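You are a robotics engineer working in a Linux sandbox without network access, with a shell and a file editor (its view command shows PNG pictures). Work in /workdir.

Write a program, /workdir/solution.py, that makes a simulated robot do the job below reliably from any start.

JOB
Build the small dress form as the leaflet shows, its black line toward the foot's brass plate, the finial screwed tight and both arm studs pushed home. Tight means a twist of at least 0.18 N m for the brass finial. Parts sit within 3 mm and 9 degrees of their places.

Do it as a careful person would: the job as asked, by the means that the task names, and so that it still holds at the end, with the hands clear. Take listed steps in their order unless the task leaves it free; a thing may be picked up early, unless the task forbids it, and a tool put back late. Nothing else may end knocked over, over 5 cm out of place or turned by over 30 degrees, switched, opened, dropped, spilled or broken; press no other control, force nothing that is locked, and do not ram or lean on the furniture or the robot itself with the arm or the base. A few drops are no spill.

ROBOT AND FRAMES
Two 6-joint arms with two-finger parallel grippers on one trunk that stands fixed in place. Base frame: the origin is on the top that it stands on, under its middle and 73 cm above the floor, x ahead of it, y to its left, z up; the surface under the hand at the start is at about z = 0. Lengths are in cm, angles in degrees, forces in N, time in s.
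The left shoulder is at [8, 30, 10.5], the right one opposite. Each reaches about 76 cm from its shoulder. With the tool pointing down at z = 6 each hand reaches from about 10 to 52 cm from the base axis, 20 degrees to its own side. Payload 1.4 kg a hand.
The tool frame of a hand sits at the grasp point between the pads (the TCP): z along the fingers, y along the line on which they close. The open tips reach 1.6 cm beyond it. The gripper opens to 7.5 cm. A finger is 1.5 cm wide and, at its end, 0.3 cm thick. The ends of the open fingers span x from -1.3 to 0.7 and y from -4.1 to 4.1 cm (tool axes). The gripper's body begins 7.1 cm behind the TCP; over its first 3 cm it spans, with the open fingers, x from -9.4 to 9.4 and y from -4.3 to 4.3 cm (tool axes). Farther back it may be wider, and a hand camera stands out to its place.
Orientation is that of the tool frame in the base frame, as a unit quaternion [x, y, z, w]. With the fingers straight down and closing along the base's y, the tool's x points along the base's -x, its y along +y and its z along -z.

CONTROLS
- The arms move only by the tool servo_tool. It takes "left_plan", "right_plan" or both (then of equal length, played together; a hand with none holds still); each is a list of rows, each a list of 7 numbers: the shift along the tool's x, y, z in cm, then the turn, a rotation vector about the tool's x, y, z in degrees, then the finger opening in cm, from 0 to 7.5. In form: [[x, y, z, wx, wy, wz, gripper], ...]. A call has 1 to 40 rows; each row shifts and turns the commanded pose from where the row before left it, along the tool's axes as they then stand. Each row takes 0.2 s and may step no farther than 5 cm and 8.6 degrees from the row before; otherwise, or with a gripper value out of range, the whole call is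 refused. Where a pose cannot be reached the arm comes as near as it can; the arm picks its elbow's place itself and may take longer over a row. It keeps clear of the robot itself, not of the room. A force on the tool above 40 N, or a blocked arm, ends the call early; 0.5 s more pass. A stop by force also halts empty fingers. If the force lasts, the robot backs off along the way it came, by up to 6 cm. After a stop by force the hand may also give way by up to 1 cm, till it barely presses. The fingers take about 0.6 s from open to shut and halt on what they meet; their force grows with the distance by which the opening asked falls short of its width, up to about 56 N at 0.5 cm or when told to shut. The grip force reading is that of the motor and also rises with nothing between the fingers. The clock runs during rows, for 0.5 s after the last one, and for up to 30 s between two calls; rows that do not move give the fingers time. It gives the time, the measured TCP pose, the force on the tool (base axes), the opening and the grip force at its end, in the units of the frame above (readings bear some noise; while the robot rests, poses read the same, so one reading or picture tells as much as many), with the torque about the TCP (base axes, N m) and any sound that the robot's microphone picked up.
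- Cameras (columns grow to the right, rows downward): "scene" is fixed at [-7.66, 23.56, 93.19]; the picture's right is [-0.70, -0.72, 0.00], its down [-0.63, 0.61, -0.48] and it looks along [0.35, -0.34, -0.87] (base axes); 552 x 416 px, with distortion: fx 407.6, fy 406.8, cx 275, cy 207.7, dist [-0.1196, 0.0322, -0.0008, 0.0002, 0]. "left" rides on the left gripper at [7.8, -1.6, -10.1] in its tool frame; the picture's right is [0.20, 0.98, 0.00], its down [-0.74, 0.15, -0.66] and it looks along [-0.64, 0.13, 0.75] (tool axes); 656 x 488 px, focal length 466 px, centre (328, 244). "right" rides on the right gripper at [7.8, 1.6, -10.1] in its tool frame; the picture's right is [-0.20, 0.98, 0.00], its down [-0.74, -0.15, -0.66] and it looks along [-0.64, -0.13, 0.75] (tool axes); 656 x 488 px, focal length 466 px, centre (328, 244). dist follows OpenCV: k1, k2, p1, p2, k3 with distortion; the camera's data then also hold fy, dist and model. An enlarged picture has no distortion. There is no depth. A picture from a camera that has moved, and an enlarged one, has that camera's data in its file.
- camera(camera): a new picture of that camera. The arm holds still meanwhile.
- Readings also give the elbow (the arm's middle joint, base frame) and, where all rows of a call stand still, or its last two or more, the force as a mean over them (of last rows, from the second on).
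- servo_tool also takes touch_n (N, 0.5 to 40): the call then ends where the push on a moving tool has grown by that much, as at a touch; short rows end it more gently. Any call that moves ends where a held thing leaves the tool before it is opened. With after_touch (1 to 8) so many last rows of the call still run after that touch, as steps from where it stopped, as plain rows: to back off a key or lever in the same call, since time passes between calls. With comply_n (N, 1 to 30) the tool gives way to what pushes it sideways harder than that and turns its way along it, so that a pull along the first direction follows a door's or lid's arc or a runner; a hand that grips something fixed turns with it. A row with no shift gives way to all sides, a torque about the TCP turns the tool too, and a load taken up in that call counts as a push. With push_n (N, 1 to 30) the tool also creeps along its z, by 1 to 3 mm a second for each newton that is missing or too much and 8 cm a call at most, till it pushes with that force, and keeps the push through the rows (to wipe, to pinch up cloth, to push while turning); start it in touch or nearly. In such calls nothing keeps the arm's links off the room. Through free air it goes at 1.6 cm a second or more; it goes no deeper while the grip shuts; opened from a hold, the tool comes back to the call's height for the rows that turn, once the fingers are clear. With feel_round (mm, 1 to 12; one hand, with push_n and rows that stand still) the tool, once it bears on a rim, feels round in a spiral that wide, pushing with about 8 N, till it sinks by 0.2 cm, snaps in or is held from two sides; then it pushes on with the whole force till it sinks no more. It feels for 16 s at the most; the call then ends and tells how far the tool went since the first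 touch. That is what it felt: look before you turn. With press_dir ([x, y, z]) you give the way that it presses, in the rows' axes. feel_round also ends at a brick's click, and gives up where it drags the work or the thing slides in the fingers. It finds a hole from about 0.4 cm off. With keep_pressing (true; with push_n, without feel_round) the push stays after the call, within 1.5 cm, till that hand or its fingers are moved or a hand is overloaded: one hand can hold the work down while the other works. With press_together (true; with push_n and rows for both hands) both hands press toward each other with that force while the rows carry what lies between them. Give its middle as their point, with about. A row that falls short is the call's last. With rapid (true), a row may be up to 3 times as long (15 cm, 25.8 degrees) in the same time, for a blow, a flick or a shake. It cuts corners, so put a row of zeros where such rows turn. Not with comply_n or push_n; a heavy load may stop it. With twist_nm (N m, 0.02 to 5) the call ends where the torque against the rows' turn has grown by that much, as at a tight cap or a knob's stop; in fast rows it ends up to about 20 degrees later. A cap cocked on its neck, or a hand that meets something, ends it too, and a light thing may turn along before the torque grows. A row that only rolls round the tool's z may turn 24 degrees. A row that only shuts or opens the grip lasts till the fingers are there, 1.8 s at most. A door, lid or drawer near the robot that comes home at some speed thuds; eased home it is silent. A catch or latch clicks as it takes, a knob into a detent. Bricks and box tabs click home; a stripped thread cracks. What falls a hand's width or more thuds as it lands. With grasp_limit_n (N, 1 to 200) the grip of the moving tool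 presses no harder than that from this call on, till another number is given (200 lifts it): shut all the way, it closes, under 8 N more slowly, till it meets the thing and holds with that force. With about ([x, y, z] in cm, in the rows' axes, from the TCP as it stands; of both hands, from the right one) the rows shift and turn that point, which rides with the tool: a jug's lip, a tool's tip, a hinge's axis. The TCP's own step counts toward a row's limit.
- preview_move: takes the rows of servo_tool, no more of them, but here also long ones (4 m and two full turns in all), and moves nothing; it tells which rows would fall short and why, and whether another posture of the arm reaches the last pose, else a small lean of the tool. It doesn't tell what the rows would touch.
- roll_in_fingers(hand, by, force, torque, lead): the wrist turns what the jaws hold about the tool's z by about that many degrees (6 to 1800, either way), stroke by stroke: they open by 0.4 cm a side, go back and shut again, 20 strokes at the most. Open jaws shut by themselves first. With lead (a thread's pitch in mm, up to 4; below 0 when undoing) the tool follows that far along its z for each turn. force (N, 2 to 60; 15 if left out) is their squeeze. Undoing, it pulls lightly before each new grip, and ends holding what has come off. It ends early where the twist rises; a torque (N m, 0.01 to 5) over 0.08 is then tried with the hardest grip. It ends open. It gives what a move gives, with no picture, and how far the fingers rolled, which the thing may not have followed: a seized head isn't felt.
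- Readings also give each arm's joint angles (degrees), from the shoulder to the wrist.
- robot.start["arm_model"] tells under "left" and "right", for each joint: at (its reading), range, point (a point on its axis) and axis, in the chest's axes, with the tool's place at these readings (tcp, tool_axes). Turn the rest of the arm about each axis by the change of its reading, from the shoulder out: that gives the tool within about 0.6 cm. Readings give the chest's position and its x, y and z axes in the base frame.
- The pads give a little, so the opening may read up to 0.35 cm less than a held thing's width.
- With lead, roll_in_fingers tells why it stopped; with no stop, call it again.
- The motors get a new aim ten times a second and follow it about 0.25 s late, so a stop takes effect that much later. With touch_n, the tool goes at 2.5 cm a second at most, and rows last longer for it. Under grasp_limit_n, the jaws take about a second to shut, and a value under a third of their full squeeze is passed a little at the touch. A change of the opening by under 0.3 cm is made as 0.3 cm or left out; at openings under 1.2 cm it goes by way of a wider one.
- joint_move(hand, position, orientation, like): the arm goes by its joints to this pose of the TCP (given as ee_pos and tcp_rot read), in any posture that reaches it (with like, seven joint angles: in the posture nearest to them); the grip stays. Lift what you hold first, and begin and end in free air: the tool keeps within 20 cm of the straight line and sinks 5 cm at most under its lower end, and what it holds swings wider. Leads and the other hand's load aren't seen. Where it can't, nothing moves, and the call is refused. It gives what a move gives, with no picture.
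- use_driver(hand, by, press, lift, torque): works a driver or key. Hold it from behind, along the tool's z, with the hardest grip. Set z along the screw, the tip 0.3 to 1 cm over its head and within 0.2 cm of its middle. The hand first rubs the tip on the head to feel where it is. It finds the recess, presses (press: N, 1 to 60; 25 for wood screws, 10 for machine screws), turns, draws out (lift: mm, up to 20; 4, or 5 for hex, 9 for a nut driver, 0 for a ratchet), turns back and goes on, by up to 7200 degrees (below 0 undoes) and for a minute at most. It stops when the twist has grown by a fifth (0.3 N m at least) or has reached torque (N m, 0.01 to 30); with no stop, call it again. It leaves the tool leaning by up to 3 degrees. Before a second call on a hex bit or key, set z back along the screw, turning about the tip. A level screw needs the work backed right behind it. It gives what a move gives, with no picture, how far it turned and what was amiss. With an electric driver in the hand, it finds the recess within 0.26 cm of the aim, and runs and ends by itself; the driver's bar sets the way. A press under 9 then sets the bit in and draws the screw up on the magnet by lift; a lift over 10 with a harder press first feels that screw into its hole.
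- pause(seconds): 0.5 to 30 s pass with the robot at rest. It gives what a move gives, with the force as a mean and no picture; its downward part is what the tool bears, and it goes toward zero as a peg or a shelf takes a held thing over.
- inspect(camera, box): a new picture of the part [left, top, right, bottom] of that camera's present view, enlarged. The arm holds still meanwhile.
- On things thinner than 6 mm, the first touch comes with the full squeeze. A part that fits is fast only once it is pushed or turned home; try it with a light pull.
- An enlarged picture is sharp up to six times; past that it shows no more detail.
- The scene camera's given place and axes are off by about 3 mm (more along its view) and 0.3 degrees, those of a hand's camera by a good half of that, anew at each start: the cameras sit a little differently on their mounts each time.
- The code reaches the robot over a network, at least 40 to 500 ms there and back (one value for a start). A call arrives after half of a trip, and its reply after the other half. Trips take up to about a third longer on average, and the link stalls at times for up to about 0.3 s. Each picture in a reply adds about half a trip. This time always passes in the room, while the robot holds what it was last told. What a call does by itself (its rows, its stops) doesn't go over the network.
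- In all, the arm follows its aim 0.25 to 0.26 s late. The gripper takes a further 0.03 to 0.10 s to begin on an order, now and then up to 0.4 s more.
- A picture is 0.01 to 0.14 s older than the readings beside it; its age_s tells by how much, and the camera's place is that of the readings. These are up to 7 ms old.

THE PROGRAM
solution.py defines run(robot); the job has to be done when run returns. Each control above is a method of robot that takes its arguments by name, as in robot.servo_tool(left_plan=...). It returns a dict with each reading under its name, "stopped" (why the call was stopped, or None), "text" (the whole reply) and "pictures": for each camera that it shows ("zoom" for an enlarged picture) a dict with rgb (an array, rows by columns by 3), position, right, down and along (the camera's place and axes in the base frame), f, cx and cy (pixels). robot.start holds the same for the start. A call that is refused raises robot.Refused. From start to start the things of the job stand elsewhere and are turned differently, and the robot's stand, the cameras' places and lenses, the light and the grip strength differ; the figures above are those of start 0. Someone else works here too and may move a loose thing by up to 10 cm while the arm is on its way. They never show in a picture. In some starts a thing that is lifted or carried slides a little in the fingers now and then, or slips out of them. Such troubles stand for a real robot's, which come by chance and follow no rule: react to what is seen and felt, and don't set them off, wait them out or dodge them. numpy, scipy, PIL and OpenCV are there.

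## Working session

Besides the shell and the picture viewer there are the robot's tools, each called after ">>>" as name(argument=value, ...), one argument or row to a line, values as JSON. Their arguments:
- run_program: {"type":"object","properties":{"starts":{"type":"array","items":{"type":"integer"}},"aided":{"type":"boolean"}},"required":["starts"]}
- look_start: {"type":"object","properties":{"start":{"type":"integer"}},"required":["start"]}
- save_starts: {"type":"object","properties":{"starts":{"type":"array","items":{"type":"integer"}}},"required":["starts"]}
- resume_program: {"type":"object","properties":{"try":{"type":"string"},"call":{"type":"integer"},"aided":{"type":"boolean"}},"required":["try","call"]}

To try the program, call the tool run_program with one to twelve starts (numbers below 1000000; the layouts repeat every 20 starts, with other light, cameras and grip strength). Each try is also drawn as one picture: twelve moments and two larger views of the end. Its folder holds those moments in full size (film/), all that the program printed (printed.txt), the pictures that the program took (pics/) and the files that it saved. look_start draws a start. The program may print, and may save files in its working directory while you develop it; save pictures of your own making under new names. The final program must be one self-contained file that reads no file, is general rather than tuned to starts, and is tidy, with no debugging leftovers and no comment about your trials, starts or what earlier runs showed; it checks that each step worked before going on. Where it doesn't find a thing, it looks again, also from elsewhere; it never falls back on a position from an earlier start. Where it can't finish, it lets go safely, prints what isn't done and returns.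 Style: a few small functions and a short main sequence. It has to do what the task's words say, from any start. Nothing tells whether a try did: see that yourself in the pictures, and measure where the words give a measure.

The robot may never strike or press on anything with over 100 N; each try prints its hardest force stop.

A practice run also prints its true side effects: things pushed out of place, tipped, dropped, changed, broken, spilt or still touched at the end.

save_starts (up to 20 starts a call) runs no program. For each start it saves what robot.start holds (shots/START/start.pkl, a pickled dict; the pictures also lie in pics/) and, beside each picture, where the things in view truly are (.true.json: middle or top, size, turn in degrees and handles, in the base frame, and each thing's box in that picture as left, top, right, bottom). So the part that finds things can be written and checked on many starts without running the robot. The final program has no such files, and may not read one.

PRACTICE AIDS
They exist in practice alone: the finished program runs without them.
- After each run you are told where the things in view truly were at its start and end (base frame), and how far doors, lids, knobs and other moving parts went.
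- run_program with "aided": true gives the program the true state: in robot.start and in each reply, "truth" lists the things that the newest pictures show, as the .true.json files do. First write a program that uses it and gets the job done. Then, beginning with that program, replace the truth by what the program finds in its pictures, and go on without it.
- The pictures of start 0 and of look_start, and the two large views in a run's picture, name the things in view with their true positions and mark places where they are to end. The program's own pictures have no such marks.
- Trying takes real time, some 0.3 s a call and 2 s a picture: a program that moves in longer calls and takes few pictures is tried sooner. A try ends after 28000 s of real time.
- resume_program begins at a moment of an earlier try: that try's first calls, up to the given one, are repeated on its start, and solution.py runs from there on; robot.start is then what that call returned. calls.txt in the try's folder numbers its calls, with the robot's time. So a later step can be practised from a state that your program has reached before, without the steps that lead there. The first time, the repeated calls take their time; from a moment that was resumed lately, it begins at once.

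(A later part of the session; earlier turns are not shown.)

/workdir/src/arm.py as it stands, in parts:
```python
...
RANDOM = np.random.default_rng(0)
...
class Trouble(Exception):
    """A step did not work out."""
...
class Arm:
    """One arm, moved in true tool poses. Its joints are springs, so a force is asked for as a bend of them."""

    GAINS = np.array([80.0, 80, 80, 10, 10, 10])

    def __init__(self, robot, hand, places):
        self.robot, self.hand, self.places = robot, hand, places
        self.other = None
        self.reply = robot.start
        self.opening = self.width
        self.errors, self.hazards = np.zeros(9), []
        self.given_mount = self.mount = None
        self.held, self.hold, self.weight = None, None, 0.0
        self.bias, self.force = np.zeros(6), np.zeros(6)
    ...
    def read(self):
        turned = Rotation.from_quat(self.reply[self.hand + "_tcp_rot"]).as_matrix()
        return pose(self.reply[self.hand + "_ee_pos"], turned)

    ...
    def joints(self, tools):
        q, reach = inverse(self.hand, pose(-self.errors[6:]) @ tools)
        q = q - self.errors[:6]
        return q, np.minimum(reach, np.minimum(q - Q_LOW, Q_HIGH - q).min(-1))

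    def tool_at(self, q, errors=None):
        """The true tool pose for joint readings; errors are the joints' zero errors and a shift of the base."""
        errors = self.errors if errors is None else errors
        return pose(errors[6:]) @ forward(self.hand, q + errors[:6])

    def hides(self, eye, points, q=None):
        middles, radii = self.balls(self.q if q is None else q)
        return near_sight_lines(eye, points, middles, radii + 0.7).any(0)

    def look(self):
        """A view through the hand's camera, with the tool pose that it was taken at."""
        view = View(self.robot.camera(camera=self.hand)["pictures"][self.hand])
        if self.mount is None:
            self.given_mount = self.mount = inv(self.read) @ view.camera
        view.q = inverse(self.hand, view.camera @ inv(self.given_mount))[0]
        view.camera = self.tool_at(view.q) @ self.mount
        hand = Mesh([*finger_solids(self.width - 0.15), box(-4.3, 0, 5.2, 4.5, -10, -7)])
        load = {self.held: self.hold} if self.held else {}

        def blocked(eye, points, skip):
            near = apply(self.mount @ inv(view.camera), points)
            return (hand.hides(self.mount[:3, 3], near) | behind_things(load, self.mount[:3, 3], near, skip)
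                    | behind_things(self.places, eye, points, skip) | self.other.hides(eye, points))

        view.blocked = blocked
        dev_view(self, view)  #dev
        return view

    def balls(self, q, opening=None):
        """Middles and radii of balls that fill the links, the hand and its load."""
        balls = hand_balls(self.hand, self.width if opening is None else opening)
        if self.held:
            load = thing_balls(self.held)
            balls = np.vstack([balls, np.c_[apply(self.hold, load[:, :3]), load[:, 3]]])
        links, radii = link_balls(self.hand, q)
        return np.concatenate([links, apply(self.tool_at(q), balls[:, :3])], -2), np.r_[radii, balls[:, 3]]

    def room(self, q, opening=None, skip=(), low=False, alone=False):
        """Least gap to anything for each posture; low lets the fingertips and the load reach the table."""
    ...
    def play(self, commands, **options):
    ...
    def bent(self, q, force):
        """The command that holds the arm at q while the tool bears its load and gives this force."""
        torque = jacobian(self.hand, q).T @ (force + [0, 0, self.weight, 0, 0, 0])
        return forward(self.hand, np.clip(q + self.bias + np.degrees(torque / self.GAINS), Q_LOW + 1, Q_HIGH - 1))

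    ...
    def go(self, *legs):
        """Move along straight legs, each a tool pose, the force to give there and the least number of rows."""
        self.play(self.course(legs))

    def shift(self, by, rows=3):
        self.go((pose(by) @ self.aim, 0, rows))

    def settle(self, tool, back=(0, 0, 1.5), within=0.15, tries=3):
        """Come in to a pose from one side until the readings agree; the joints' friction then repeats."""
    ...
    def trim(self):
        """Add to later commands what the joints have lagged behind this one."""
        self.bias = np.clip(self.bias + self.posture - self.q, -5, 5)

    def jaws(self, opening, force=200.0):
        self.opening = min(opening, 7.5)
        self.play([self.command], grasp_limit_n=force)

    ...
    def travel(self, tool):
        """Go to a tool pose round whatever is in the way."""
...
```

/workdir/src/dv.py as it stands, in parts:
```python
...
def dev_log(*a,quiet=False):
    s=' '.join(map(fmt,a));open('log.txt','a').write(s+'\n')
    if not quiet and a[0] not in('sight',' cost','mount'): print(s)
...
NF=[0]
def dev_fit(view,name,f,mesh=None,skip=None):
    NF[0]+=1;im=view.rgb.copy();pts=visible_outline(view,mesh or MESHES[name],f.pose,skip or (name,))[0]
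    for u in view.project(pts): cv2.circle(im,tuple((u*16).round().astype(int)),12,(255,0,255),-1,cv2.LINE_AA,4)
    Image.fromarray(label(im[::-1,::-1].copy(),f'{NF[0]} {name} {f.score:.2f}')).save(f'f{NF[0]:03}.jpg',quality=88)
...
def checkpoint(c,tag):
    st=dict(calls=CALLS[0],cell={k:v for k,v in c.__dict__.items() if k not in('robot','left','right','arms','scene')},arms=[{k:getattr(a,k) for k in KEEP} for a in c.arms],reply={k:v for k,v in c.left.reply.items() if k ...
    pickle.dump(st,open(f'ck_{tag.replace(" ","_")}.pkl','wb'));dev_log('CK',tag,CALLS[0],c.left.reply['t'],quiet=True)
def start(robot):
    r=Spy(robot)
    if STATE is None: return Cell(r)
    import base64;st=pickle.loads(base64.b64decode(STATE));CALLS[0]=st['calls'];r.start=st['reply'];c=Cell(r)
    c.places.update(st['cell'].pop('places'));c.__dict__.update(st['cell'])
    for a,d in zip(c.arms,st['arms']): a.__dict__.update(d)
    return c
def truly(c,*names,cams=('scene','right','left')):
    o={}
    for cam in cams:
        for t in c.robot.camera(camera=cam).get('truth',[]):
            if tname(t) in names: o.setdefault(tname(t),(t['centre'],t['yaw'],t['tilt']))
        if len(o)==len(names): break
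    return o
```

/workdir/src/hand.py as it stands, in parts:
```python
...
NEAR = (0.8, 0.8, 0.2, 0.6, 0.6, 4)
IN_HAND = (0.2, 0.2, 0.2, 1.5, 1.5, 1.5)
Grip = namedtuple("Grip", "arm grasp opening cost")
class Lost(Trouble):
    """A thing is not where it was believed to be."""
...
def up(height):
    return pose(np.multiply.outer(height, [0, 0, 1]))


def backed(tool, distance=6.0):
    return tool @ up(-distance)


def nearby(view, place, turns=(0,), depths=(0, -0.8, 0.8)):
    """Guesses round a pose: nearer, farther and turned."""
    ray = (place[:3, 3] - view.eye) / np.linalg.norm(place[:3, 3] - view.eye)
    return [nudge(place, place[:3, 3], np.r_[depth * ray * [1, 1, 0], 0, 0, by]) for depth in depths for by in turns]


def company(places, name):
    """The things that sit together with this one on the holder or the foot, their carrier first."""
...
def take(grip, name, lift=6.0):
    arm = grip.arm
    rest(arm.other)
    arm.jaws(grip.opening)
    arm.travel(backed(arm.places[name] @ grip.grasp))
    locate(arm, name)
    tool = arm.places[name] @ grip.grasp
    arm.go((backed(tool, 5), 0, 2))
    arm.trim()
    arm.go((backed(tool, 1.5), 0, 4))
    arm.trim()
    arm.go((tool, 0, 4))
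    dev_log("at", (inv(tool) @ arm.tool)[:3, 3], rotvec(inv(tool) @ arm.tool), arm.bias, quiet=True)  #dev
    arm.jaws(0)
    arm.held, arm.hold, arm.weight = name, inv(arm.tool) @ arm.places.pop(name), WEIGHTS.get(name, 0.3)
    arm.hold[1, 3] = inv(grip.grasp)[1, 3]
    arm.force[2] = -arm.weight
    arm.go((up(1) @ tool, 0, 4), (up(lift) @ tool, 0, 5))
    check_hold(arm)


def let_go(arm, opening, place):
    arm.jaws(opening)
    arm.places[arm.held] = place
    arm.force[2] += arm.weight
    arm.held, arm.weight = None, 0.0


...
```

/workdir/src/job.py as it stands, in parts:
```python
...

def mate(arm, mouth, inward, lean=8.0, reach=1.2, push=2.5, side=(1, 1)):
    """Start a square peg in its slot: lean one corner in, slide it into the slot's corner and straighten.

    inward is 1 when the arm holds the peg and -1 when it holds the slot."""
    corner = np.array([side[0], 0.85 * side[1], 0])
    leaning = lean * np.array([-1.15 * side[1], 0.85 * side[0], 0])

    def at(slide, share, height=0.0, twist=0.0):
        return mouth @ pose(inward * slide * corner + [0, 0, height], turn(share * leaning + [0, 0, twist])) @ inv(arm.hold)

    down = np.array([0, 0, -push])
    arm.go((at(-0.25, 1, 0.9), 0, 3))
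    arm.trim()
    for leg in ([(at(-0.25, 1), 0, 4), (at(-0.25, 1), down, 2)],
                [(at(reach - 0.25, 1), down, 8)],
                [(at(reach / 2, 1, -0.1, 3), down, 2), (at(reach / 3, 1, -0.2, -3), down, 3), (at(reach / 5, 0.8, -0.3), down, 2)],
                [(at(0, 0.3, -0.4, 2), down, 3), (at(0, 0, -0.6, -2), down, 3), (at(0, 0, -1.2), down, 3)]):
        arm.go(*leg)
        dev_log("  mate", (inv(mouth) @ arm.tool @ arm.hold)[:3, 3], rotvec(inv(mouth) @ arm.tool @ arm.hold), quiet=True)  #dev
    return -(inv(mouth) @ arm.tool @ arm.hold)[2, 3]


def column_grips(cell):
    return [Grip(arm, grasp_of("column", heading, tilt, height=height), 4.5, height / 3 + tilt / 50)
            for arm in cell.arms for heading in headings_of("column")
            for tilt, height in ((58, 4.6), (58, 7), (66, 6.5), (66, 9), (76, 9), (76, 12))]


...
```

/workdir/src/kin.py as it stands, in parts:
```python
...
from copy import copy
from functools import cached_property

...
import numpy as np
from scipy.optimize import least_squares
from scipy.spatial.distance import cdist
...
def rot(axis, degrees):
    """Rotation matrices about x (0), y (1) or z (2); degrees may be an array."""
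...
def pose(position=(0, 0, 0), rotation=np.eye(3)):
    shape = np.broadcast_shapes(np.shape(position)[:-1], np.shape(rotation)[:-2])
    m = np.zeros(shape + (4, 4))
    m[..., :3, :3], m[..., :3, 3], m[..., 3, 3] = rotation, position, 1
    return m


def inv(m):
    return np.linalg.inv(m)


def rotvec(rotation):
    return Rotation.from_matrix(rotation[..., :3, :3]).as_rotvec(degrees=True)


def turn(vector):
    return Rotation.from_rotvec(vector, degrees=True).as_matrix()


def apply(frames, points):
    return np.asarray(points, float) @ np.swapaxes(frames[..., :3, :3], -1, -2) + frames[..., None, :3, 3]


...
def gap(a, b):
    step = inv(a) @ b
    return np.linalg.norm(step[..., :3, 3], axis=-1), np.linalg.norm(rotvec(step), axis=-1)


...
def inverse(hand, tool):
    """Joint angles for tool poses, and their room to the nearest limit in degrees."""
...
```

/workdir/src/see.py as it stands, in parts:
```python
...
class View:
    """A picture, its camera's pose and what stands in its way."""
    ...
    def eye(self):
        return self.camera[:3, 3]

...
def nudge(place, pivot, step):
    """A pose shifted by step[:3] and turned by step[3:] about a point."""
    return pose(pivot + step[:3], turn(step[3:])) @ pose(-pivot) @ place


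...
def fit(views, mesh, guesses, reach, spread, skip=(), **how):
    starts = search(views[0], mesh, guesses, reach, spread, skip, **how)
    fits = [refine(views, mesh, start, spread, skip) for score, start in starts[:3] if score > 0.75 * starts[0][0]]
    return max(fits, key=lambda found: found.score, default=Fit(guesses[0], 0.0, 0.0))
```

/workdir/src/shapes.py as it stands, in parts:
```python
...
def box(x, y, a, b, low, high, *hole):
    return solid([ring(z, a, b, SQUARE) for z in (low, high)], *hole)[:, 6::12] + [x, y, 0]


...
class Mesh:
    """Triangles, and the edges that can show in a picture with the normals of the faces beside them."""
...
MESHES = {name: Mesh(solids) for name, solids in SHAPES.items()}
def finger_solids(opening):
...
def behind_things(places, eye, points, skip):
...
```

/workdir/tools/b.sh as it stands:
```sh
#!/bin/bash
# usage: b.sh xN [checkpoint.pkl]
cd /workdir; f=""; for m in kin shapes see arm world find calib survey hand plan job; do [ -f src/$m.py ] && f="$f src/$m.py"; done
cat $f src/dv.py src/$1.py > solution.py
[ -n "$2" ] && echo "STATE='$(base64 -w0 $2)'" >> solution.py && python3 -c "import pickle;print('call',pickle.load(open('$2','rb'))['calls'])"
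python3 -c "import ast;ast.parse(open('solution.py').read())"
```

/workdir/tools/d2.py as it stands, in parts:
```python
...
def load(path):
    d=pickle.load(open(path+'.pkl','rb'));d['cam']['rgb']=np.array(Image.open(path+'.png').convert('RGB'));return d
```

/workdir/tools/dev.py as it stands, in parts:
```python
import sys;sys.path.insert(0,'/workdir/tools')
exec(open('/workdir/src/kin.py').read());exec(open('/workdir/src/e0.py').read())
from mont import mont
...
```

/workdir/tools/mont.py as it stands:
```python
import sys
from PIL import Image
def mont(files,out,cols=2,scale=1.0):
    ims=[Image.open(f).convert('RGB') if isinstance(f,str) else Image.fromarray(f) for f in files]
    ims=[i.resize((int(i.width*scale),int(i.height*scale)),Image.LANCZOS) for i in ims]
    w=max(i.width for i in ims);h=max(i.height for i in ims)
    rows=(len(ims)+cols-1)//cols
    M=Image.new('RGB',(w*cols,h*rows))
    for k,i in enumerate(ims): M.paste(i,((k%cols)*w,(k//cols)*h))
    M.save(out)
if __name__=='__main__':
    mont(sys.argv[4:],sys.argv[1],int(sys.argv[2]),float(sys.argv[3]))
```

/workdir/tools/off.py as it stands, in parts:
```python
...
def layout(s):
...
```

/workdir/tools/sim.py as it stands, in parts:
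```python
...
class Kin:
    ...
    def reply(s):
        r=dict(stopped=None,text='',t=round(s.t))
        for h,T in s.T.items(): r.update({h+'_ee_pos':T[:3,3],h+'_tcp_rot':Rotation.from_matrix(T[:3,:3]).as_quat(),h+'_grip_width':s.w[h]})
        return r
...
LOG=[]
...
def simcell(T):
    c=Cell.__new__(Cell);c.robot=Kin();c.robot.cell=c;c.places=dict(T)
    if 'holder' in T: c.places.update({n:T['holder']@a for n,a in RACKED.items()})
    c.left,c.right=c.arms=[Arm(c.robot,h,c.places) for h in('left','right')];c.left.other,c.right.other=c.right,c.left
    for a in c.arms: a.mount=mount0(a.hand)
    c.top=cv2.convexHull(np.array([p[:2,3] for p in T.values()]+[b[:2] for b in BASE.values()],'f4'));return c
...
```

View /workdir/start0/pics/000_scene.png

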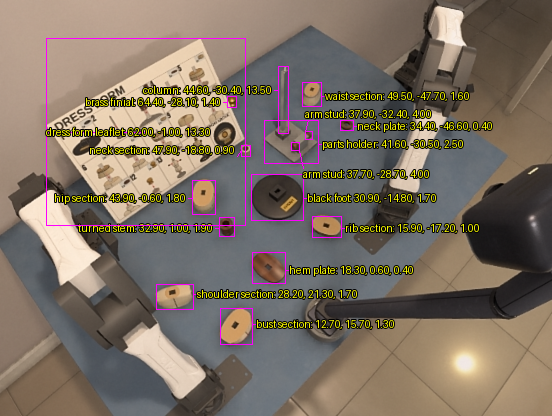

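```bash
cd /workdir; cat > src/x15.py <<'EOF'
def run(robot):
    c=start(robot);a=c.right if c.right.held else c.left;q0=a.posture.copy();a.bias[:]=0;print(a.hand,q0)
    D=np.array([.3,.55,.8,.8,.5,.35]);Z=np.zeros(6)
    for hold,amps in((1,(0,1,1.5,2,3)),(2,(.8,1.1,1.5))):
      for A in amps:
        o=[]
        for s in(1,-1):
            away=s*np.array([1,-1,2,-2,2,2])*1.2
            a.play([a.bent(q0+away,Z)]*3+[a.bent(q0+away*f,Z) for f in(.7,.4,.2,0)]+[a.bent(q0+(-1)**k*A*D,Z) for k in range(8) for _ in range(hold)]+[a.bent(q0,Z)])
            o.append(a.q-q0)
        print(hold,A,'hyst',(o[0]-o[1])/2*[1,-1,1,-1,1,1],'mean',(o[0]+o[1])/2,a.reply['t'])
EOF
tools/b.sh x15 runs/023_start5/ck_above.pkl; python3 -c "
import json,glob
for s in range(20):
    j=json.load(open(glob.glob(f'shots/{s}/pics/*scene.json')[0]));print(s,j['position'],end='; ')
"
```

```text
call 174
0 [-7.66, 23.56, 93.19]; 1 [5.17, 57.03, 89.42]; 2 [-9.9, -38.99, 135.1]; 3 [-47.7, -65.57, 90.58]; 4 [-18.24, 27.89, 90.94]; 5 [-28.15, -46.61, 87.83]; 6 [-74.55, -96.24, 113.48]; 7 [-21.29, -33.87, 92.79]; 8 [-7.81, -15.43, 143.26]; 9 [-24.63, 82.75, 94.67]; 10 [-2.76, 10.77, 102.6]; 11 [-74.14, -91.74, 107.66]; 12 [-6.84, -32.76, 91.29]; 13 [-53.53, -102.77, 134.08]; 14 [-49.34, 64.28, 100.6]; 15 [8.49, -2.97, 105.78]; 16 [-13.3, 64.29, 113.73]; 17 [-53.07, -88.78, 88.03]; 18 [-23.34, 60.57, 117.45]; 19 [-19.23, 35.91, 94.55]; 
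```

>>> resume_program(
  try="023_start5",
  call=174,
  aided=true,
)

```text
start 5: the program ran to its end; ended at 377 s after 33 calls; force stops 0; side effects: fm column is still touched; picture: runs/024_start5/film.png
truly, at the start (base frame, cm): black foot middle [24.7, 0.1, 1.7], turned 162.0 degrees; column middle [36.3, -17.1, 13.5], turned -80.0 degrees; turned stem middle [29.0, -31.7, 1.9], turned -159.0 degrees; hem plate middle [32.5, 20.7, 0.4], turned 53.0 degrees; hip section middle [47.5, 38.6, 1.8], turned -56.0 degrees; waist section middle [43.4, -29.4, 1.6], turned -1.0 degrees; rib section middle [16.2, 14.5, 1.0], turned 43.0 degrees; bust section middle [44.4, 25.3, 1.3], turned -170.0 degrees; shoulder section middle [23.8, 35.7, 1.7], turned 167.0 degrees; neck section middle [10.3, -0.6, 0.9], turned 43.0 degrees; neck plate middle [25.9, -41.4, 0.4], turned 64.0 degrees; arm stud middle [29.2, -16.4, 4.0], turned 99.0 degrees; brass finial middle [39.6, -39.4, 1.4], turned 172.0 degrees; parts holder middle [33.3, -17.6, 2.5], turned -80.0 degrees; dress form leaflet middle [63.1, 1.9, 13.3], turned -93.0 degrees
truly, at the end (base frame, cm): black foot middle [25.3, 0.6, 1.7], turned 79.0 degrees; column middle [25.1, 0.6, 20.5], turned -101.0 degrees; turned stem middle [29.0, -31.7, 1.9], turned -159.0 degrees; hip section middle [47.5, 38.6, 1.8], turned -56.0 degrees; waist section middle [43.4, -29.4, 1.6], turned -1.0 degrees; rib section middle [16.2, 14.5, 1.0], turned 43.0 degrees; bust section middle [44.4, 25.3, 1.3], turned -170.0 degrees; shoulder section middle [23.8, 35.7, 1.7], turned 167.0 degrees; neck section middle [10.3, -0.6, 0.9], turned 43.0 degrees; neck plate middle [25.9, -41.4, 0.4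], turned 64.0 degrees; arm stud middle [29.6, -16.3, 4.0], turned 127.0 degrees; arm stud middle [30.3, -20.0, 4.0], turned 96.0 degrees; brass finial middle [39.6, -39.4, 1.4], turned 172.0 degrees; parts holder middle [33.7, -17.5, 2.5], turned -80.0 degrees; dress form leaflet middle [63.1, 1.9, 13.3], turned -93.0 degrees
right [79.38 14.53 97.87 66.98 57.31 89.27]
PREVIEW {'stopped': None, 'text': 'every row is in reach', 'every row is in reach': '', 'pictures': {}}
1 0 hyst [0.31 0.38 0.57 0.23 0.71 0.45] mean [ 0.03 -0.33 -0.51  0.2   0.98  0.09] 303.2
1 1 hyst [-0.1   0.29  0.1   0.29  0.31 -0.22] mean [ 0.17 -0.27 -0.17 -0.32  1.23  0.04] 311.9
1 1.5 hyst [ 0.14  0.11  0.18  0.03 -0.01  0.17] mean [ 0.15 -0.16 -0.57 -0.23  1.14 -0.1 ] 320.5
1 2 hyst [-0.08 -0.37 -0.21  0.15  0.01 -0.14] mean [ 0.19 -0.26 -0.54 -0.06  1.14  0.06] 329.4
1 3 hyst [ 0.1  -0.04  0.34 -0.1   0.02  0.43] mean [-0.17 -0.52 -0.19 -1.41  0.8  -0.62] 340.9
2 0.8 hyst [ 0.07  0.15  0.65  0.5   0.01 -0.06] mean [-0.14 -0.13 -0.61 -0.9   1.12 -0.77] 352.8
2 1.1 hyst [-0.08 -0.06 -0.25 -0.25 -0.    0.08] mean [-0.25 -0.06 -0.29 -1.25  1.12 -0.72] 364.7
2 1.5 hyst [ 0.03 -0.03  0.01  0.19 -0.03 -0.19] mean [-0.05 -0.17 -0.34 -0.76  1.   -0.35] 376.5
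```

```bash
cd /workdir
python3 - <<'EOF'
s=open('src/job.py').read()
i=s.index('def mate');j=s.index('def column_grips')
s=s[:i]+'''def mate(arm, mouth, inward, side, lean=8.0, play=0.0, push=2.5, shove=3.0):
    """Start a square peg in its slot: lean one corner in, slide it into the slot's corner and straighten.

    inward is 1 when the arm holds the peg and -1 when it holds the slot; play is how far the other part gives."""
    corner = inward * np.array([*side, 0])
    leaning = lean * np.array([-side[1], side[0], 0])

    def leg(slide, share, height, down, across=(0, 0), twist=0.0, rows=3):
        tool = mouth @ pose(slide * corner + [0, 0, height], turn(share * leaning + [0, 0, twist])) @ inv(arm.hold)
        force = mouth[:3, :3] @ (shove * corner * [*across, 0] - [0, 0, push * down])
        return tool, np.r_[force, np.cross(tool[:3, :3] @ arm.hold[:3, 3], force) / 100], rows

    arm.go(leg(-0.25, 1, 0.9, 0))
    arm.trim()
    far = play + 0.3
    for legs in ([leg(-0.25, 1, 0, 0, rows=4), leg(-0.25, 1, 0, 1, rows=2)],
                 [leg(far, 1, -0.1, 1, (0.7, 0.7), rows=8)],
                 [leg(far, 1, -0.2, 1, (1, 0), 3), leg(far, 1, -0.3, 1, (0, 1), -3), leg(far, 1, -0.3, 1, (0.4, 0.4))],
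                 [leg(play, 0.4, -0.4, 1, (0.3, 0.3), 2), leg(play / 2, 0, -0.7, 1, twist=-2), leg(0, 0, -1.4, 1)]):
        arm.go(*legs)
        dev_log("  mate", (inv(mouth) @ arm.tool @ arm.hold)[:3, 3], rotvec(inv(mouth) @ arm.tool @ arm.hold), quiet=True)  #dev
    return -(inv(mouth) @ arm.tool @ arm.hold)[2, 3]


'''+s[j:]
open('src/job.py','w').write(s)
EOF
cat > src/x15.py <<'EOF'
def run(robot):
    c=start(robot);a=c.right;mouth=c.mouth
    for k in range(12):
        e=np.r_[RANDOM.normal(size=2)*.15,0];y=RANDOM.normal()*1.5;side=[(1,1),(-1,-1),(1,-1),(-1,1)][k%4];d=mate(a,mouth@pose(e,rot(2,y)),1,side);dev_log(k,e,y,side,d,truly(c,'foot')['foot'])
        if k<11 or d<1: a.go((mouth@up(2)@inv(a.hold),0,5))
    if d>1:
        seat=mouth@up(-2);a.go((seat@inv(a.hold),(0,0,-3),4));let_go(a,4.5,seat);a.go((backed(a.aim),0,5));dev_log(truly(c,'column','foot'));checkpoint(c,'column')
EOF
sed -i 's/^PV=\[\]/PV=["every row is in reach"]/' src/dv.py
tools/b.sh x15 runs/023_start5/ck_above.pkl
```

```text
call 174
```

>>> resume_program(
  try="023_start5",
  call=174,
  aided=true,
)

```text
start 5: the program ran to its end; ended at 480 s after 162 calls; force stops 0; side effects: none; picture: runs/025_start5/film.png
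truly, at the start (base frame, cm): black foot middle [24.7, 0.1, 1.7], turned 162.0 degrees; column middle [36.3, -17.1, 13.5], turned -80.0 degrees; turned stem middle [29.0, -31.7, 1.9], turned -159.0 degrees; hem plate middle [32.5, 20.7, 0.4], turned 53.0 degrees; hip section middle [47.5, 38.6, 1.8], turned -56.0 degrees; waist section middle [43.4, -29.4, 1.6], turned -1.0 degrees; rib section middle [16.2, 14.5, 1.0], turned 43.0 degrees; bust section middle [44.4, 25.3, 1.3], turned -170.0 degrees; shoulder section middle [23.8, 35.7, 1.7], turned 167.0 degrees; neck section middle [10.3, -0.6, 0.9], turned 43.0 degrees; neck plate middle [25.9, -41.4, 0.4], turned 64.0 degrees; arm stud middle [29.2, -16.4, 4.0], turned 99.0 degrees; brass finial middle [39.6, -39.4, 1.4], turned 172.0 degrees; parts holder middle [33.3, -17.6, 2.5], turned -80.0 degrees; dress form leaflet middle [63.1, 1.9, 13.3], turned -93.0 degrees
truly, at the end (base frame, cm): black foot middle [25.3, 0.6, 1.7], turned 79.0 degrees; column middle [25.3, 0.5, 14.1], turned -101.0 degrees; turned stem middle [29.0, -31.7, 1.9], turned -159.0 degrees; hip section middle [47.5, 38.6, 1.8], turned -56.0 degrees; waist section middle [43.4, -29.4, 1.6], turned -1.0 degrees; rib section middle [16.2, 14.5, 1.0], turned 43.0 degrees; bust section middle [44.4, 25.3, 1.3], turned -170.0 degrees; shoulder section middle [23.8, 35.7, 1.7], turned 167.0 degrees; neck section middle [10.3, -0.6, 0.9], turned 43.0 degrees; neck plate middle [25.9, -41.4, 0.4], turned 64.0 degrees; arm stud middle [29.6, -16.3, 4.0], turned 127.0 degrees; arm stud middle [30.3, -20.0, 4.0], turned 96.0 degrees; brass finial middle [39.6, -39.4, 1.4], turned 172.0 degrees; parts holder middle [33.7, -17.5, 2.5],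 turned -80.0 degrees; dress form leaflet middle [63.1, 1.9, 13.3], turned -93.0 degrees
0 [ 0.02 -0.02  0.  ] 0.96 (1, 1) 0.09 ([25.3, 0.6, 1.7], 79.0, 0)
1 [ 0.02 -0.08  0.  ] 0.54 (-1, -1) 0.05 ([25.3, 0.6, 1.7], 79.0, 0)
2 [0.2  0.14 0.  ] -1.06 (1, -1) 0.05 ([25.3, 0.6, 1.7], 79.0, 0)
3 [-0.19 -0.09  0.  ] 0.06 (-1, 1) 1.76 ([25.3, 0.6, 1.7], 79.0, 0)
4 [-0.35 -0.03  0.  ] -1.87 (1, 1) 0.24 ([25.3, 0.6, 1.7], 79.0, 0)
5 [-0.11 -0.08  0.  ] -0.47 (-1, -1) 0.05 ([25.3, 0.6, 1.7], 79.0, 0)
6 [0.06 0.16 0.  ] -0.19 (1, -1) 0.06 ([25.3, 0.6, 1.7], 79.0, 0)
7 [ 0.2 -0.1  0. ] 0.53 (-1, 1) 1.93 ([25.3, 0.6, 1.7], 79.0, 0)
8 [0.14 0.01 0.  ] -1.12 (1, 1) 0.81 ([25.3, 0.6, 1.7], 79.0, 0)
9 [-0.14 -0.07  0.  ] 0.33 (-1, -1) 0.05 ([25.3, 0.6, 1.7], 79.0, 0)
10 [-0.15 -0.03  0.  ] -0.24 (1, -1) 0.07 ([25.3, 0.6, 1.7], 79.0, 0)
11 [0.08 0.03 0.  ] 0.53 (-1, 1) 1.83 ([25.3, 0.6, 1.7], 79.0, 0)
{'foot': ([25.3, 0.6, 1.7], 79.0, 0), 'column': ([25.3, 0.5, 14.1], -101.0, 0)}
```

```bash
cd /workdir; cat runs/025_start5/log.txt | cut -c1-60
```

```text
  mate [-0.18 -0.53  0.02] [-8.9   7.87  0.6 ]
  mate [0.36 0.29 0.01] [-8.41  7.88  0.47]
  mate [0.6  0.56 0.01] [-7.57  7.48 -0.3 ]
  mate [ 0.53  0.45 -0.09] [ 1.56 -1.18  0.21]
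0 [ 0.02 -0.02  0.  ] 0.96 (1, 1) 0.09 ([25.3, 0.6, 1.7], 79
  mate [0.05 0.08 0.19] [ 7.8  -7.93 -0.09]
  mate [-0.77 -0.49  0.16] [ 8.1  -7.2   0.32]
  mate [-1.07 -0.39  0.19] [ 9.27 -7.03  0.51]
  mate [-1.02 -0.18 -0.05] [1.71 1.25 0.81]
1 [ 0.02 -0.08  0.  ] 0.54 (-1, -1) 0.05 ([25.3, 0.6, 1.7], 
  mate [-0.17 -0.03  0.09] [7.62 8.36 0.07]
  mate [ 0.36 -0.36  0.12] [8.21 8.42 0.34]
  mate [ 0.48 -0.35  0.13] [8.36 8.08 0.02]
  mate [ 0.43 -0.28 -0.05] [ 0.96 -0.56  1.  ]
2 [0.2  0.14 0.  ] -1.06 (1, -1) 0.05 ([25.3, 0.6, 1.7], 79.
  mate [-0.02 -0.56  0.08] [-8.5  -8.02  0.24]
  mate [-1.56  0.48 -0.01] [-7.59 -5.35 -0.24]
  mate [-2.09  0.   -1.25] [-8.9  -5.47 -0.82]
  mate [-2.22 -0.44 -1.76] [-1.19  3.78 -0.78]
3 [-0.19 -0.09  0.  ] 0.06 (-1, 1) 1.76 ([25.3, 0.6, 1.7], 7
  mate [-0.08 -0.32  0.  ] [-8.19  8.01  0.15]
  mate [ 0.56  0.24 -0.03] [-7.95  7.62  0.2 ]
  mate [ 0.41  0.56 -0.07] [-7.6   8.26 -0.38]
  mate [ 0.33  0.29 -0.24] [ 0.78  0.16 -0.44]
4 [-0.35 -0.03  0.  ] -1.87 (1, 1) 0.24 ([25.3, 0.6, 1.7], 7
  mate [0.05 0.09 0.21] [ 7.98 -8.06 -0.12]
  mate [-0.52 -0.32  0.15] [ 8.57 -7.69  0.07]
  mate [-0.84 -0.33  0.18] [ 9.44 -8.08  0.47]
  mate [-0.81 -0.09 -0.05] [2.12 0.58 0.76]
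5 [-0.11 -0.08  0.  ] -0.47 (-1, -1) 0.05 ([25.3, 0.6, 1.7],
  mate [-0.17  0.    0.1 ] [7.32 8.38 0.2 ]
  mate [ 0.14 -0.17  0.07] [ 8.01  9.09 -0.23]
  mate [ 0.6  -0.35  0.11] [8.53 7.63 0.13]
  mate [ 0.61 -0.14 -0.06] [ 1.32 -0.93  1.11]
6 [0.06 0.16 0.  ] -0.19 (1, -1) 0.06 ([25.3, 0.6, 1.7], 79.
  mate [-0.08 -0.35  0.06] [-8.69 -8.23  0.43]
  mate [-0.34  0.12  0.08] [-8.63 -7.96  0.46]
  mate [-0.1   0.48 -0.44] [-8.25 -9.6  -0.09]
  mate [-0.28  0.27 -1.93] [-0.45 -0.34 -0.55]
7 [ 0.2 -0.1  0. ] 0.53 (-1, 1) 1.93 ([25.3, 0.6, 1.7], 79.0
  mate [-0.31 -0.29 -0.02] [-8.62  8.34  0.22]
  mate [0.17 0.23 0.01] [-8.28  8.38  0.24]
  mate [ 0.04  0.49 -0.05] [-7.75  8.88 -0.29]
  mate [-0.11  0.34 -0.81] [ 0.31  1.25 -0.42]
8 [0.14 0.01 0.  ] -1.12 (1, 1) 0.81 ([25.3, 0.6, 1.7], 79.0
  mate [-0.09  0.12  0.21] [ 7.87 -7.38 -0.1 ]
  mate [-0.88 -0.44  0.14] [ 8.43 -6.65 -0.1 ]
  mate [-0.87 -0.54  0.17] [ 8.66 -7.31  0.18]
  mate [-0.86 -0.33 -0.05] [1.59 0.88 0.95]
9 [-0.14 -0.07  0.  ] 0.33 (-1, -1) 0.05 ([25.3, 0.6, 1.7], 
  mate [-0.11  0.14  0.08] [ 8.05  8.69 -0.41]
  mate [ 0.43 -0.35  0.11] [8.38 8.19 0.09]
  mate [ 0.86 -0.29  0.11] [8.84 6.62 0.13]
  mate [ 0.91 -0.06 -0.07] [ 1.47 -2.24  0.93]
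10 [-0.15 -0.03  0.  ] -0.24 (1, -1) 0.07 ([25.3, 0.6, 1.7],
  mate [ 0.19 -0.37  0.06] [-8.28 -8.76  0.52]
  mate [-0.17  0.14 -0.  ] [-8.15 -8.63  0.33]
  mate [-0.01  0.38 -0.39] [-8.07 -9.73 -0.3 ]
  mate [-0.12  0.19 -1.83] [-0.57 -0.77 -0.53]
11 [0.08 0.03 0.  ] 0.53 (-1, 1) 1.83 ([25.3, 0.6, 1.7], 79.
{'foot': ([25.3, 0.6, 1.7], 79.0, 0), 'column': ([25.3, 0.5,
CK column 336 479.70
```

```bash
cd /workdir; python3 - <<'EOF'
s=open('src/arm.py').read()
i=s.index('    def shift(self');j=s.index('    def jaws')
s=s[:i]+'''    def settle(self, before, tool, within=0.12, tries=4):
        """Come in to a pose until the readings agree. Each joint comes from one side, so that its friction repeats."""
        self.go((before, 0, 3))
        q = self.joints(tool)[0]
        away = self.posture - q + np.sign(self.posture - q) * self.FRICTION
        self.posture = q
        for attempt in range(tries):
            if attempt:
                self.trim()
            self.play([self.bent(q + share * away, self.force) for share in (0.7, 1, 1, 0.7, 0.45, 0.25, 0.1, 0)])
            shift, angle = gap(tool, self.tool)
            dev_log("   settle", shift, angle, quiet=True)  #dev
            if shift < within and angle < 7 * within:
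                return

    def trim(self):
        """Add to later commands what the joints have lagged behind this one."""
        self.bias = np.clip(self.bias + self.posture - self.q, -5, 5)

'''+s[j:]
s=s.replace('''    GAINS = np.array([80.0, 80, 80, 10, 10, 10])
''','''    GAINS = np.array([80.0, 80, 80, 10, 10, 10])
    FRICTION = np.array([0.7, 1.1, 1.5, 1.5, 1.4, 0.9])
''')
open('src/arm.py','w').write(s)

s=open('src/hand.py').read()
s=s.replace('''    arm.go((backed(tool, 5), 0, 2))
    arm.trim()
    arm.go((backed(tool, 1.5), 0, 4))
    arm.trim()
    arm.go((tool, 0, 4))
''','''    arm.settle(backed(tool, 3), backed(tool, 1.5))
    arm.go((tool, 0, 5))
''')
s+='''

def watch(arm, point, worker):
    """Put an arm's camera where it sees a point from the side, across the working hand's line of sight."""
    count = 6000
    azimuth, dip, roll, distance = RANDOM.uniform((0, 10, 0, 20), (360, 50, 360, 34), (count, 4)).T
    sights = rot(2, azimuth) @ rot(1, 90 + dip)
    cameras = pose(point - sights[:, :, 2] * distance[:, None], sights @ rot(2, roll) @ rot(0, -14))
    tools = cameras @ inv(arm.mount)
    along = unit(point - (worker @ arm.other.mount)[:3, 3])
    cost = 3 * np.abs(sights[:, :, 2] @ along) + np.abs(dip - 32) / 20 + distance / 12
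    q, reach = arm.joints(tools)
    busy = arm.other.joints(worker)[0]
    others, sizes = arm.other.balls(busy)
    around = point + [(x, y, z) for x in (-2, 2) for y in (-2, 2) for z in (-2, 0)]
    for k in np.argsort(cost + 100 * (reach < 8))[:(reach >= 8).sum()]:
        middles, radii = arm.balls(q[k], 7.5)
        apart = (cdist(middles, others) - sizes - radii[:, None]).min()
        if apart > 7 and arm.room(q[k:k + 1], 7.5)[0] > 3:
            arm.jaws(7.5)
            arm.travel(tools[k])
            dev_log("watch", azimuth[k], dip[k], roll[k], distance[k], q[k], quiet=True)  #dev
            return
    raise Trouble(f"the {arm.hand} hand finds no place to watch from")


def unit(vector):
    return vector / np.linalg.norm(vector)


def triangulate(views, name, guess, point):
    """A thing's pose from several views, each trusted across its line of sight; point is where it matters most."""
    stiffness, pull = np.diag(1 / np.square(IN_HAND)), np.zeros(6)
    for view in views:
        found = fit([view], MESHES[name], nearby(view, guess, depths=(0, -0.5, 0.5)), 1, IN_HAND, (name,))
        change = found.pose @ inv(guess)
        step = np.r_[apply(change, point)[0] - point, rotvec(change)]
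        dev_fit(view, name, found)  #dev
        dev_log("  tri", NF[0], name, found.score, found.seen, step, quiet=True)  #dev
        if found.score > 0.4:
            along = np.outer(*[unit(point - view.eye)] * 2)
            trust = block_diag((np.eye(3) - along) / 0.05**2 + along / 0.5**2, (np.eye(3) - along) / 2**2 + along / 0.6**2)
            stiffness, pull = stiffness + trust, pull + trust @ step
    if not pull.any():
        raise Lost(name)
    return nudge(guess, point, np.linalg.solve(stiffness, pull))


def line_up(arm, name, mouth):
    """Measure the load and the thing that it joins with both hands' cameras; returns where that thing's mouth is."""
    views = [arm.look(), arm.other.look()]
    load = arm.tool @ arm.hold
    arm.hold = inv(arm.tool) @ triangulate(views, arm.held, load, load[:3, 3])
    return triangulate(views, name, arm.places[name], mouth[:3, 3]) @ inv(arm.places[name]) @ mouth
'''
s=s.replace("    around = point + [(x, y, z) for x in (-2, 2) for y in (-2, 2) for z in (-2, 0)]\n","")
s=s.replace("IN_HAND = (0.2, 0.2, 0.2, 1.5, 1.5, 1.5)","IN_HAND = (0.3, 0.3, 0.3, 1.5, 1.5, 1.5)")
open('src/hand.py','w').write(s)
s=open('src/kin.py').read()
s=s.replace("from scipy.optimize","from scipy.linalg import block_diag\nfrom scipy.optimize")
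open('src/kin.py','w').write(s)
EOF
grep -n "hides" src/*.py | grep -v "^src/x"
```

```text
src/arm.py:150:    def hides(self, eye, points, q=None):
src/arm.py:166:            return (hand.hides(self.mount[:3, 3], near) | behind_things(load, self.mount[:3, 3], near, skip)
src/arm.py:167:                    | behind_things(self.places, eye, points, skip) | self.other.hides(eye, points))
src/find.py:84:                & ~MESHES[name].hides(sight[0] + line[0], line)]
src/shapes.py:59:    def hides(self, eye, points):
src/shapes.py:78:        seen = ~self.hides(eye, points)
src/shapes.py:145:            hidden[near] |= MESHES[name].hides(apply(inv(place), eye)[0], apply(inv(place), points[near]))
src/world.py:21:        return hidden | self.left.hides(eye, points) | self.right.hides(eye, points) | behind_things(
src/world.py:56:    """Take a high posture that hides few of the points from the eye."""
src/world.py:61:    hidden = [arm.hides(eye, points, q).sum() + np.abs(q - arm.posture).max() / 100 for q in postures]
```

```bash
cd /workdir; python3 - <<'EOF'
s=open('src/arm.py').read()
i=s.index('    def look(self');j=s.index('    def balls')
s=s[:i]+'''    def screen(self):
        """A test for the sight lines that the hand and its load block as they stand now."""
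        hand = Mesh([*finger_solids(self.width - 0.15), box(-4.3, 0, 5.2, 4.5, -15, -7)])
        load, local = {self.held: self.hold} if self.held else {}, inv(self.tool)

        def blocked(eye, points, skip):
            eye, points = apply(local, eye)[0], apply(local, points)
            return hand.hides(eye, points) | behind_things(load, eye, points, skip)

        return blocked

    def look(self):
        """A view through the hand's camera, with the joint readings that it was taken at."""
        view = View(self.robot.camera(camera=self.hand)["pictures"][self.hand])
        if self.mount is None:
            self.given_mount = self.mount = inv(self.read) @ view.camera
        view.q = inverse(self.hand, view.camera @ inv(self.given_mount))[0]
        view.camera = self.tool_at(view.q) @ self.mount
        screens = self.screen(), self.other.screen(), partial(behind_things, self.places)
        view.blocked = lambda *sight: np.any([screen(*sight) for screen in screens], 0)
        return view

'''+s[j:]
open('src/arm.py','w').write(s)
s=open('src/kin.py').read()
s=s.replace("import cached_property","import cached_property, partial")
s=s.replace('''def rotvec(''','''def unit(vector):
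    return vector / np.linalg.norm(vector)


def rotvec(''')
open('src/kin.py','w').write(s)
s=open('src/hand.py').read()
s=s.replace('''def unit(vector):
    return vector / np.linalg.norm(vector)


''','')
s=s.replace('''        if apart > 7 and arm.room(q[k:k + 1], 7.5)[0] > 3:
''','''        hidden = behind_things(arm.places, cameras[k, :3, 3], point[None], company(arm.places, "foot"))[0]
        if apart > 7 and not hidden and arm.room(q[k:k + 1], 7.5)[0] > 3:
''')
s=s.replace('''    for view in views:
        found = fit([view], MESHES[name], nearby(view, guess, depths=(0, -0.5, 0.5)), 1, IN_HAND, (name,))
''','''    for whole in views:
        view = copy(whole)
        view.blocked = lambda eye, points, skip: whole.blocked(eye, points, skip) | (cdist(points, [point])[:, 0] > 8)
        found = fit([view], MESHES[name], nearby(view, guess, depths=(0, -0.5, 0.5)), 1, IN_HAND, (name,))
''')
open('src/hand.py','w').write(s)

s=open('src/job.py').read()
i=s.index('def mate');j=s.index('def column_grips')
s=s[:i]+'''def mate(arm, mouth, inward, side, lean=(10, 9), begin=(0.5, 0.4), play=0.0, push=3.5, shove=2.0):
    """Start a square peg in its slot: lean one corner in, slide it into the slot's corner and straighten.

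    inward is 1 when the arm holds the peg and -1 when it holds the slot; play is how far the other part gives."""
    corner = inward * np.array(side)
    leaning = np.multiply(lean, [-side[1], side[0]])

    def leg(slide, share, height, down, across=(0, 0), twist=0.0, rows=3):
        tool = mouth @ pose([*(slide * corner), height], turn([*(share * leaning), twist])) @ inv(arm.hold)
        force = mouth[:3, :3] @ [*(shove * corner * across), -push * down]
        return tool, np.r_[force, np.cross(tool[:3, :3] @ arm.hold[:3, 3], force) / 100], rows

    near, far = -np.array(begin), play + 0.3
    arm.settle(leg(near, 1, 1.5, 0)[0], leg(near, 1, 0.6, 0)[0])
    for legs in ([leg(near, 1, 0, 0), leg(near, 1, 0, 1, rows=2)],
                 [leg(far, 1, -0.1, 1, (0.7, 0.7), rows=8)],
                 [leg(far, 1, -0.2, 1, (1, 0), 3), leg(far, 1, -0.3, 1, (0, 1), -3), leg(far, 1, -0.3, 1, (0.4, 0.4))],
                 [leg(play, 0.4, -0.4, 1, (0.3, 0.3), 2), leg(play / 2, 0, -0.7, 1, twist=-2), leg(0, 0, -1.4, 1)]):
        arm.go(*legs)
        dev_log("  mate", (inv(mouth) @ arm.tool @ arm.hold)[:3, 3], rotvec(inv(mouth) @ arm.tool @ arm.hold), quiet=True)  #dev
    return -(inv(mouth) @ arm.tool @ arm.hold)[2, 3]


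'''+s[j:]
open('src/job.py','w').write(s)
EOF
cat > src/x15.py <<'EOF'
def run(robot):
    c=start(robot);a=c.right;mouth=c.mouth;watch(a.other,mouth[:3,3]+[0,0,1],mouth@up(1)@inv(a.hold))
    for k in range(12):
        a.go((c.mouth@up(1.5)@inv(a.hold),0,5));mouth=line_up(a,'foot',c.mouth)
        e=np.r_[RANDOM.normal(size=2)*.15,0]*(k>7);y=RANDOM.normal()*1.5*(k>7);side=[(1,1),(-1,-1),(1,-1),(-1,1)][k%4];d=mate(a,mouth@pose(e,rot(2,y)),1,side);dev_log(k,e,y,side,d)
    if d>1:
        seat=mouth@up(-2);a.go((seat@inv(a.hold),(0,0,-3),4));let_go(a,4.5,c.mouth@up(-2));a.go((backed(a.aim),0,5));dev_log(truly(c,'column','foot'));checkpoint(c,'column')
EOF
cat > /tmp/t.py <<'EOF'
exec(open('/workdir/tools/sim.py').read())
st=pickle.load(open('runs/023_start5/ck_above.pkl','rb'))
c=simcell(layout(5));c.places.clear();c.places.update(st['cell']['places'])
for a,d in zip(c.arms,st['arms']): a.__dict__.update(d);c.robot.T[a.hand]=a.command;a.reply=st['reply']
a=c.right;mouth=st['cell']['mouth'];t=time.time();watch(a.other,mouth[:3,3]+[0,0,1],mouth@up(1)@inv(a.hold));print(time.time()-t);mate(a,mouth,1,(1,1));print(*LOG,sep='\n')
EOF
cat tools/d2.py; timeout 100 python3 -u /tmp/t.py; tools/b.sh x15 runs/023_start5/ck_above.pkl
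```

```text
import sys,glob,os,json;sys.path.insert(0,'/workdir/tools')
for f in ('kin','shapes','see','arm','world','find','calib','survey','hand','plan','job','dv'):
    if os.path.exists(f'/workdir/src/{f}.py'): exec(compile(open(f'/workdir/src/{f}.py').read(),f'src/{f}.py','exec'))
from mont import mont
def load(path):
    d=pickle.load(open(path+'.pkl','rb'));d['cam']['rgb']=np.array(Image.open(path+'.png').convert('RGB'));return d
0.07055807113647461
watch 246.93 31.66 96.52 30.22 [-25.04  -3.46 100.1   76.38  30.1  102.48]
   settle 1.24 2.71
   settle 0.00 0.00
  mate [ 0.47 -1.13 -1.26] [-12.13   6.29   0.09]
  mate [ 2.62  0.32 -1.36] [-10.54   3.52  -0.49]
  mate [ 2.04 -0.01 -1.57] [-11.24   4.72  -0.23]
  mate [ 0.94 -0.65 -2.6 ] [-2.17 -2.42 -0.06]
call 174
```

>>> resume_program(
  try="023_start5",
  call=174,
  aided=true,
)

```text
start 5: the program crashed; ended at 391 s after 80 calls; force stops 0; side effects: fm column is still touched; picture: runs/026_start5/film.png
truly, at the start (base frame, cm): black foot middle [24.7, 0.1, 1.7], turned 162.0 degrees; column middle [36.3, -17.1, 13.5], turned -80.0 degrees; turned stem middle [29.0, -31.7, 1.9], turned -159.0 degrees; hem plate middle [32.5, 20.7, 0.4], turned 53.0 degrees; hip section middle [47.5, 38.6, 1.8], turned -56.0 degrees; waist section middle [43.4, -29.4, 1.6], turned -1.0 degrees; rib section middle [16.2, 14.5, 1.0], turned 43.0 degrees; bust section middle [44.4, 25.3, 1.3], turned -170.0 degrees; shoulder section middle [23.8, 35.7, 1.7], turned 167.0 degrees; neck section middle [10.3, -0.6, 0.9], turned 43.0 degrees; neck plate middle [25.9, -41.4, 0.4], turned 64.0 degrees; arm stud middle [29.2, -16.4, 4.0], turned 99.0 degrees; brass finial middle [39.6, -39.4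, 1.4], turned 172.0 degrees; parts holder middle [33.3, -17.6, 2.5], turned -80.0 degrees; dress form leaflet middle [63.1, 1.9, 13.3], turned -93.0 degrees
truly, at the end (base frame, cm): black foot middle [25.3, 0.6, 1.7], turned 79.0 degrees; column middle [27.5, 1.7, 15.7], turned -99.0 degrees; turned stem middle [29.0, -31.7, 1.9], turned -159.0 degrees; hip section middle [47.5, 38.6, 1.8], turned -56.0 degrees; waist section middle [43.4, -29.4, 1.6], turned -1.0 degrees; rib section middle [16.2, 14.5, 1.0], turned 43.0 degrees; bust section middle [44.4, 25.3, 1.3], turned -170.0 degrees; shoulder section middle [23.8, 35.7, 1.7], turned 167.0 degrees; neck section middle [10.3, -0.6, 0.9], turned 43.0 degrees; neck plate middle [25.9, -41.4, 0.4], turned 64.0 degrees; arm stud middle [29.6, -16.3, 4.0], turned 127.0 degrees; arm stud middle [30.3, -20.0, 4.0], turned 96.0 degrees; brass finial middle [39.6, -39.4, 1.4], turned 172.0 degrees; parts holder middle [33.7, -17.5, 2.5], turned -80.0 degrees; dress form leaflet middle [63.1, 1.9, 13.3], turned -93.0 degrees
0 [0. 0. 0.] -0.00 (1, 1) 1.78
1 [-0.  0.  0.] -0.00 (-1, -1) 2.00
2 [0. 0. 0.] 0.00 (1, -1) 2.04
PREVIEW {'stopped': None, 'text': 'right hand would fall short: row 8 (row 8: the arm would meet the other arm; short by 0.3 cm and 0.0 degrees; no clear posture reaches the last pose from here; it does with the tool turned by [9.0, 10.0, 7.0] degrees about the base axes)', 'right hand would fall short': 'row 8 (row 8: the arm would meet the other arm; short by 0.3 cm and 0.0 degrees; no clear posture reaches the last pose from here; it does with the tool turned by [9.0, 10.0, 7.0] degrees about the base axes)', 'pictures': {}}
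   ! right 389.9 ['right hand out of reach, approached as far as the arm can: row 7 (row 7: the arm would meet the other arm; short by 0.3 cm and 0.0 degrees)']
Traceback (most recent call last):
  File "solution.py", line 1522, in run
    e=np.r_[RANDOM.normal(size=2)*.15,0]*(k>7);y=RANDOM.normal()*1.5*(k>7);side=[(1,1),(-1,-1),(1,-1),(-1,1)][k%4];d=mate(a,mouth@pose(e,rot(2,y)),1,side);dev_log(k,e,y,side,d)
                                                                                                                     ~~~~^^^^^^^^^^^^^^^^^^^^^^^^^^^^^^^^^
  File "solution.py", line 1422, in mate
    arm.go(*legs)
    ~~~~~~^^^^^^^
  File "solution.py", line 708, in go
    self.play(self.course(legs))
    ~~~~~~~~~^^^^^^^^^^^^^^^^^^^
  File "solution.py", line 686, in play
    raise Trouble(f"{self.hand} arm: {why}")
<run_path>.Trouble: right arm: a move fell short
```

```bash
cd /workdir; cat runs/026_start5/log.txt | cut -c1-80; python3 tools/mont.py v/m.png 2 0.8 runs/026_start5/f00[1-4].jpg
```

```text
watch 246.93 31.66 96.52 30.22 [-25.04  -3.46 100.1   76.38  30.1  102.48]
  tri 1 column 0.69 0.30 [ 0.12 -0.05  0.04 -0.14  0.34 -1.61]
  tri 2 column 0.59 0.34 [-0.59 -0.31 -0.19 -0.36  1.21 -2.17]
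  tri 3 foot 0.00 0.00 [ 0.  0.  0.  0.  0. -0.]
  tri 4 foot 0.67 0.96 [-0.28 -0.38 -0.18 -0.15  0.06 -0.19]
   settle 1.12 2.11
   settle 0.06 0.45
  mate [-0.5  -0.59  0.12] [-10.26   9.2    0.34]
  mate [-0.12  0.16 -0.27] [-9.53  9.45  0.32]
  mate [-0.18  0.17 -0.32] [-9.92  9.73 -0.04]
  mate [-0.22 -0.06 -1.78] [-0.06  0.6  -0.17]
0 [0. 0. 0.] -0.00 (1, 1) 1.78
  tri 5 column 0.67 0.30 [ 0.18 -0.2  -0.08 -0.03 -0.   -0.22]
  tri 6 column 0.54 0.33 [-0.33 -0.43 -0.27 -0.51  0.95 -1.46]
  tri 7 foot 0.86 0.28 [ 0.18 -0.03  0.11 -0.66  0.52  0.24]
  tri 8 foot 0.68 0.90 [-0.25 -0.36 -0.16 -0.09 -0.02 -0.13]
   settle 0.66 2.10
   settle 0.14 0.11
   settle 0.12 0.17
   settle 0.18 0.31
  mate [ 0.52  0.29 -0.  ] [ 9.71 -9.06 -0.06]
  mate [ 0.03 -0.25 -0.47] [ 9.63 -9.63 -0.  ]
  mate [ 0.06 -0.3  -0.45] [  9.69 -10.28  -0.51]
  mate [-0.   -0.26 -2.  ] [-0.41 -0.65  0.05]
1 [-0.  0.  0.] -0.00 (-1, -1) 2.00
  tri 9 column 0.68 0.31 [ 0.27  0.07 -0.07 -0.16 -0.27 -0.75]
  tri 10 column 0.57 0.34 [-0.06 -0.47 -0.38 -1.08  0.16 -1.6 ]
  tri 11 foot 0.86 0.30 [ 0.13  0.05  0.12 -0.49  0.55  0.16]
  tri 12 foot 0.69 0.89 [-0.25 -0.36 -0.17 -0.02  0.02 -0.05]
   settle 0.44 1.75
   settle 0.16 0.32
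   settle 0.06 0.34
  mate [-0.19  0.36 -0.1 ] [10.14  8.17  0.36]
  mate [ 0.05 -0.09 -0.2 ] [10.46  9.14  0.1 ]
  mate [-0.04 -0.23 -0.55] [10.36  9.79 -0.61]
  mate [ 0.06 -0.11 -2.04] [ 0.06 -0.85  0.02]
2 [0. 0. 0.] 0.00 (1, -1) 2.04
  tri 13 column 0.66 0.30 [ 0.67 -0.16  0.01  0.42 -0.75  0.21]
  tri 14 column 0.59 0.33 [-0.17 -0.47 -0.25 -0.51  0.59 -1.34]
  tri 15 foot 0.87 0.27 [ 0.24  0.01  0.12 -0.54  0.53  0.17]
  tri 16 foot 0.69 0.88 [-0.23 -0.35 -0.17 -0.03  0.01 -0.08]
   settle 0.39 1.36
   settle 0.07 0.42
  mate [ 0.39 -0.36  0.03] [-9.88 -8.78 -0.17]
```

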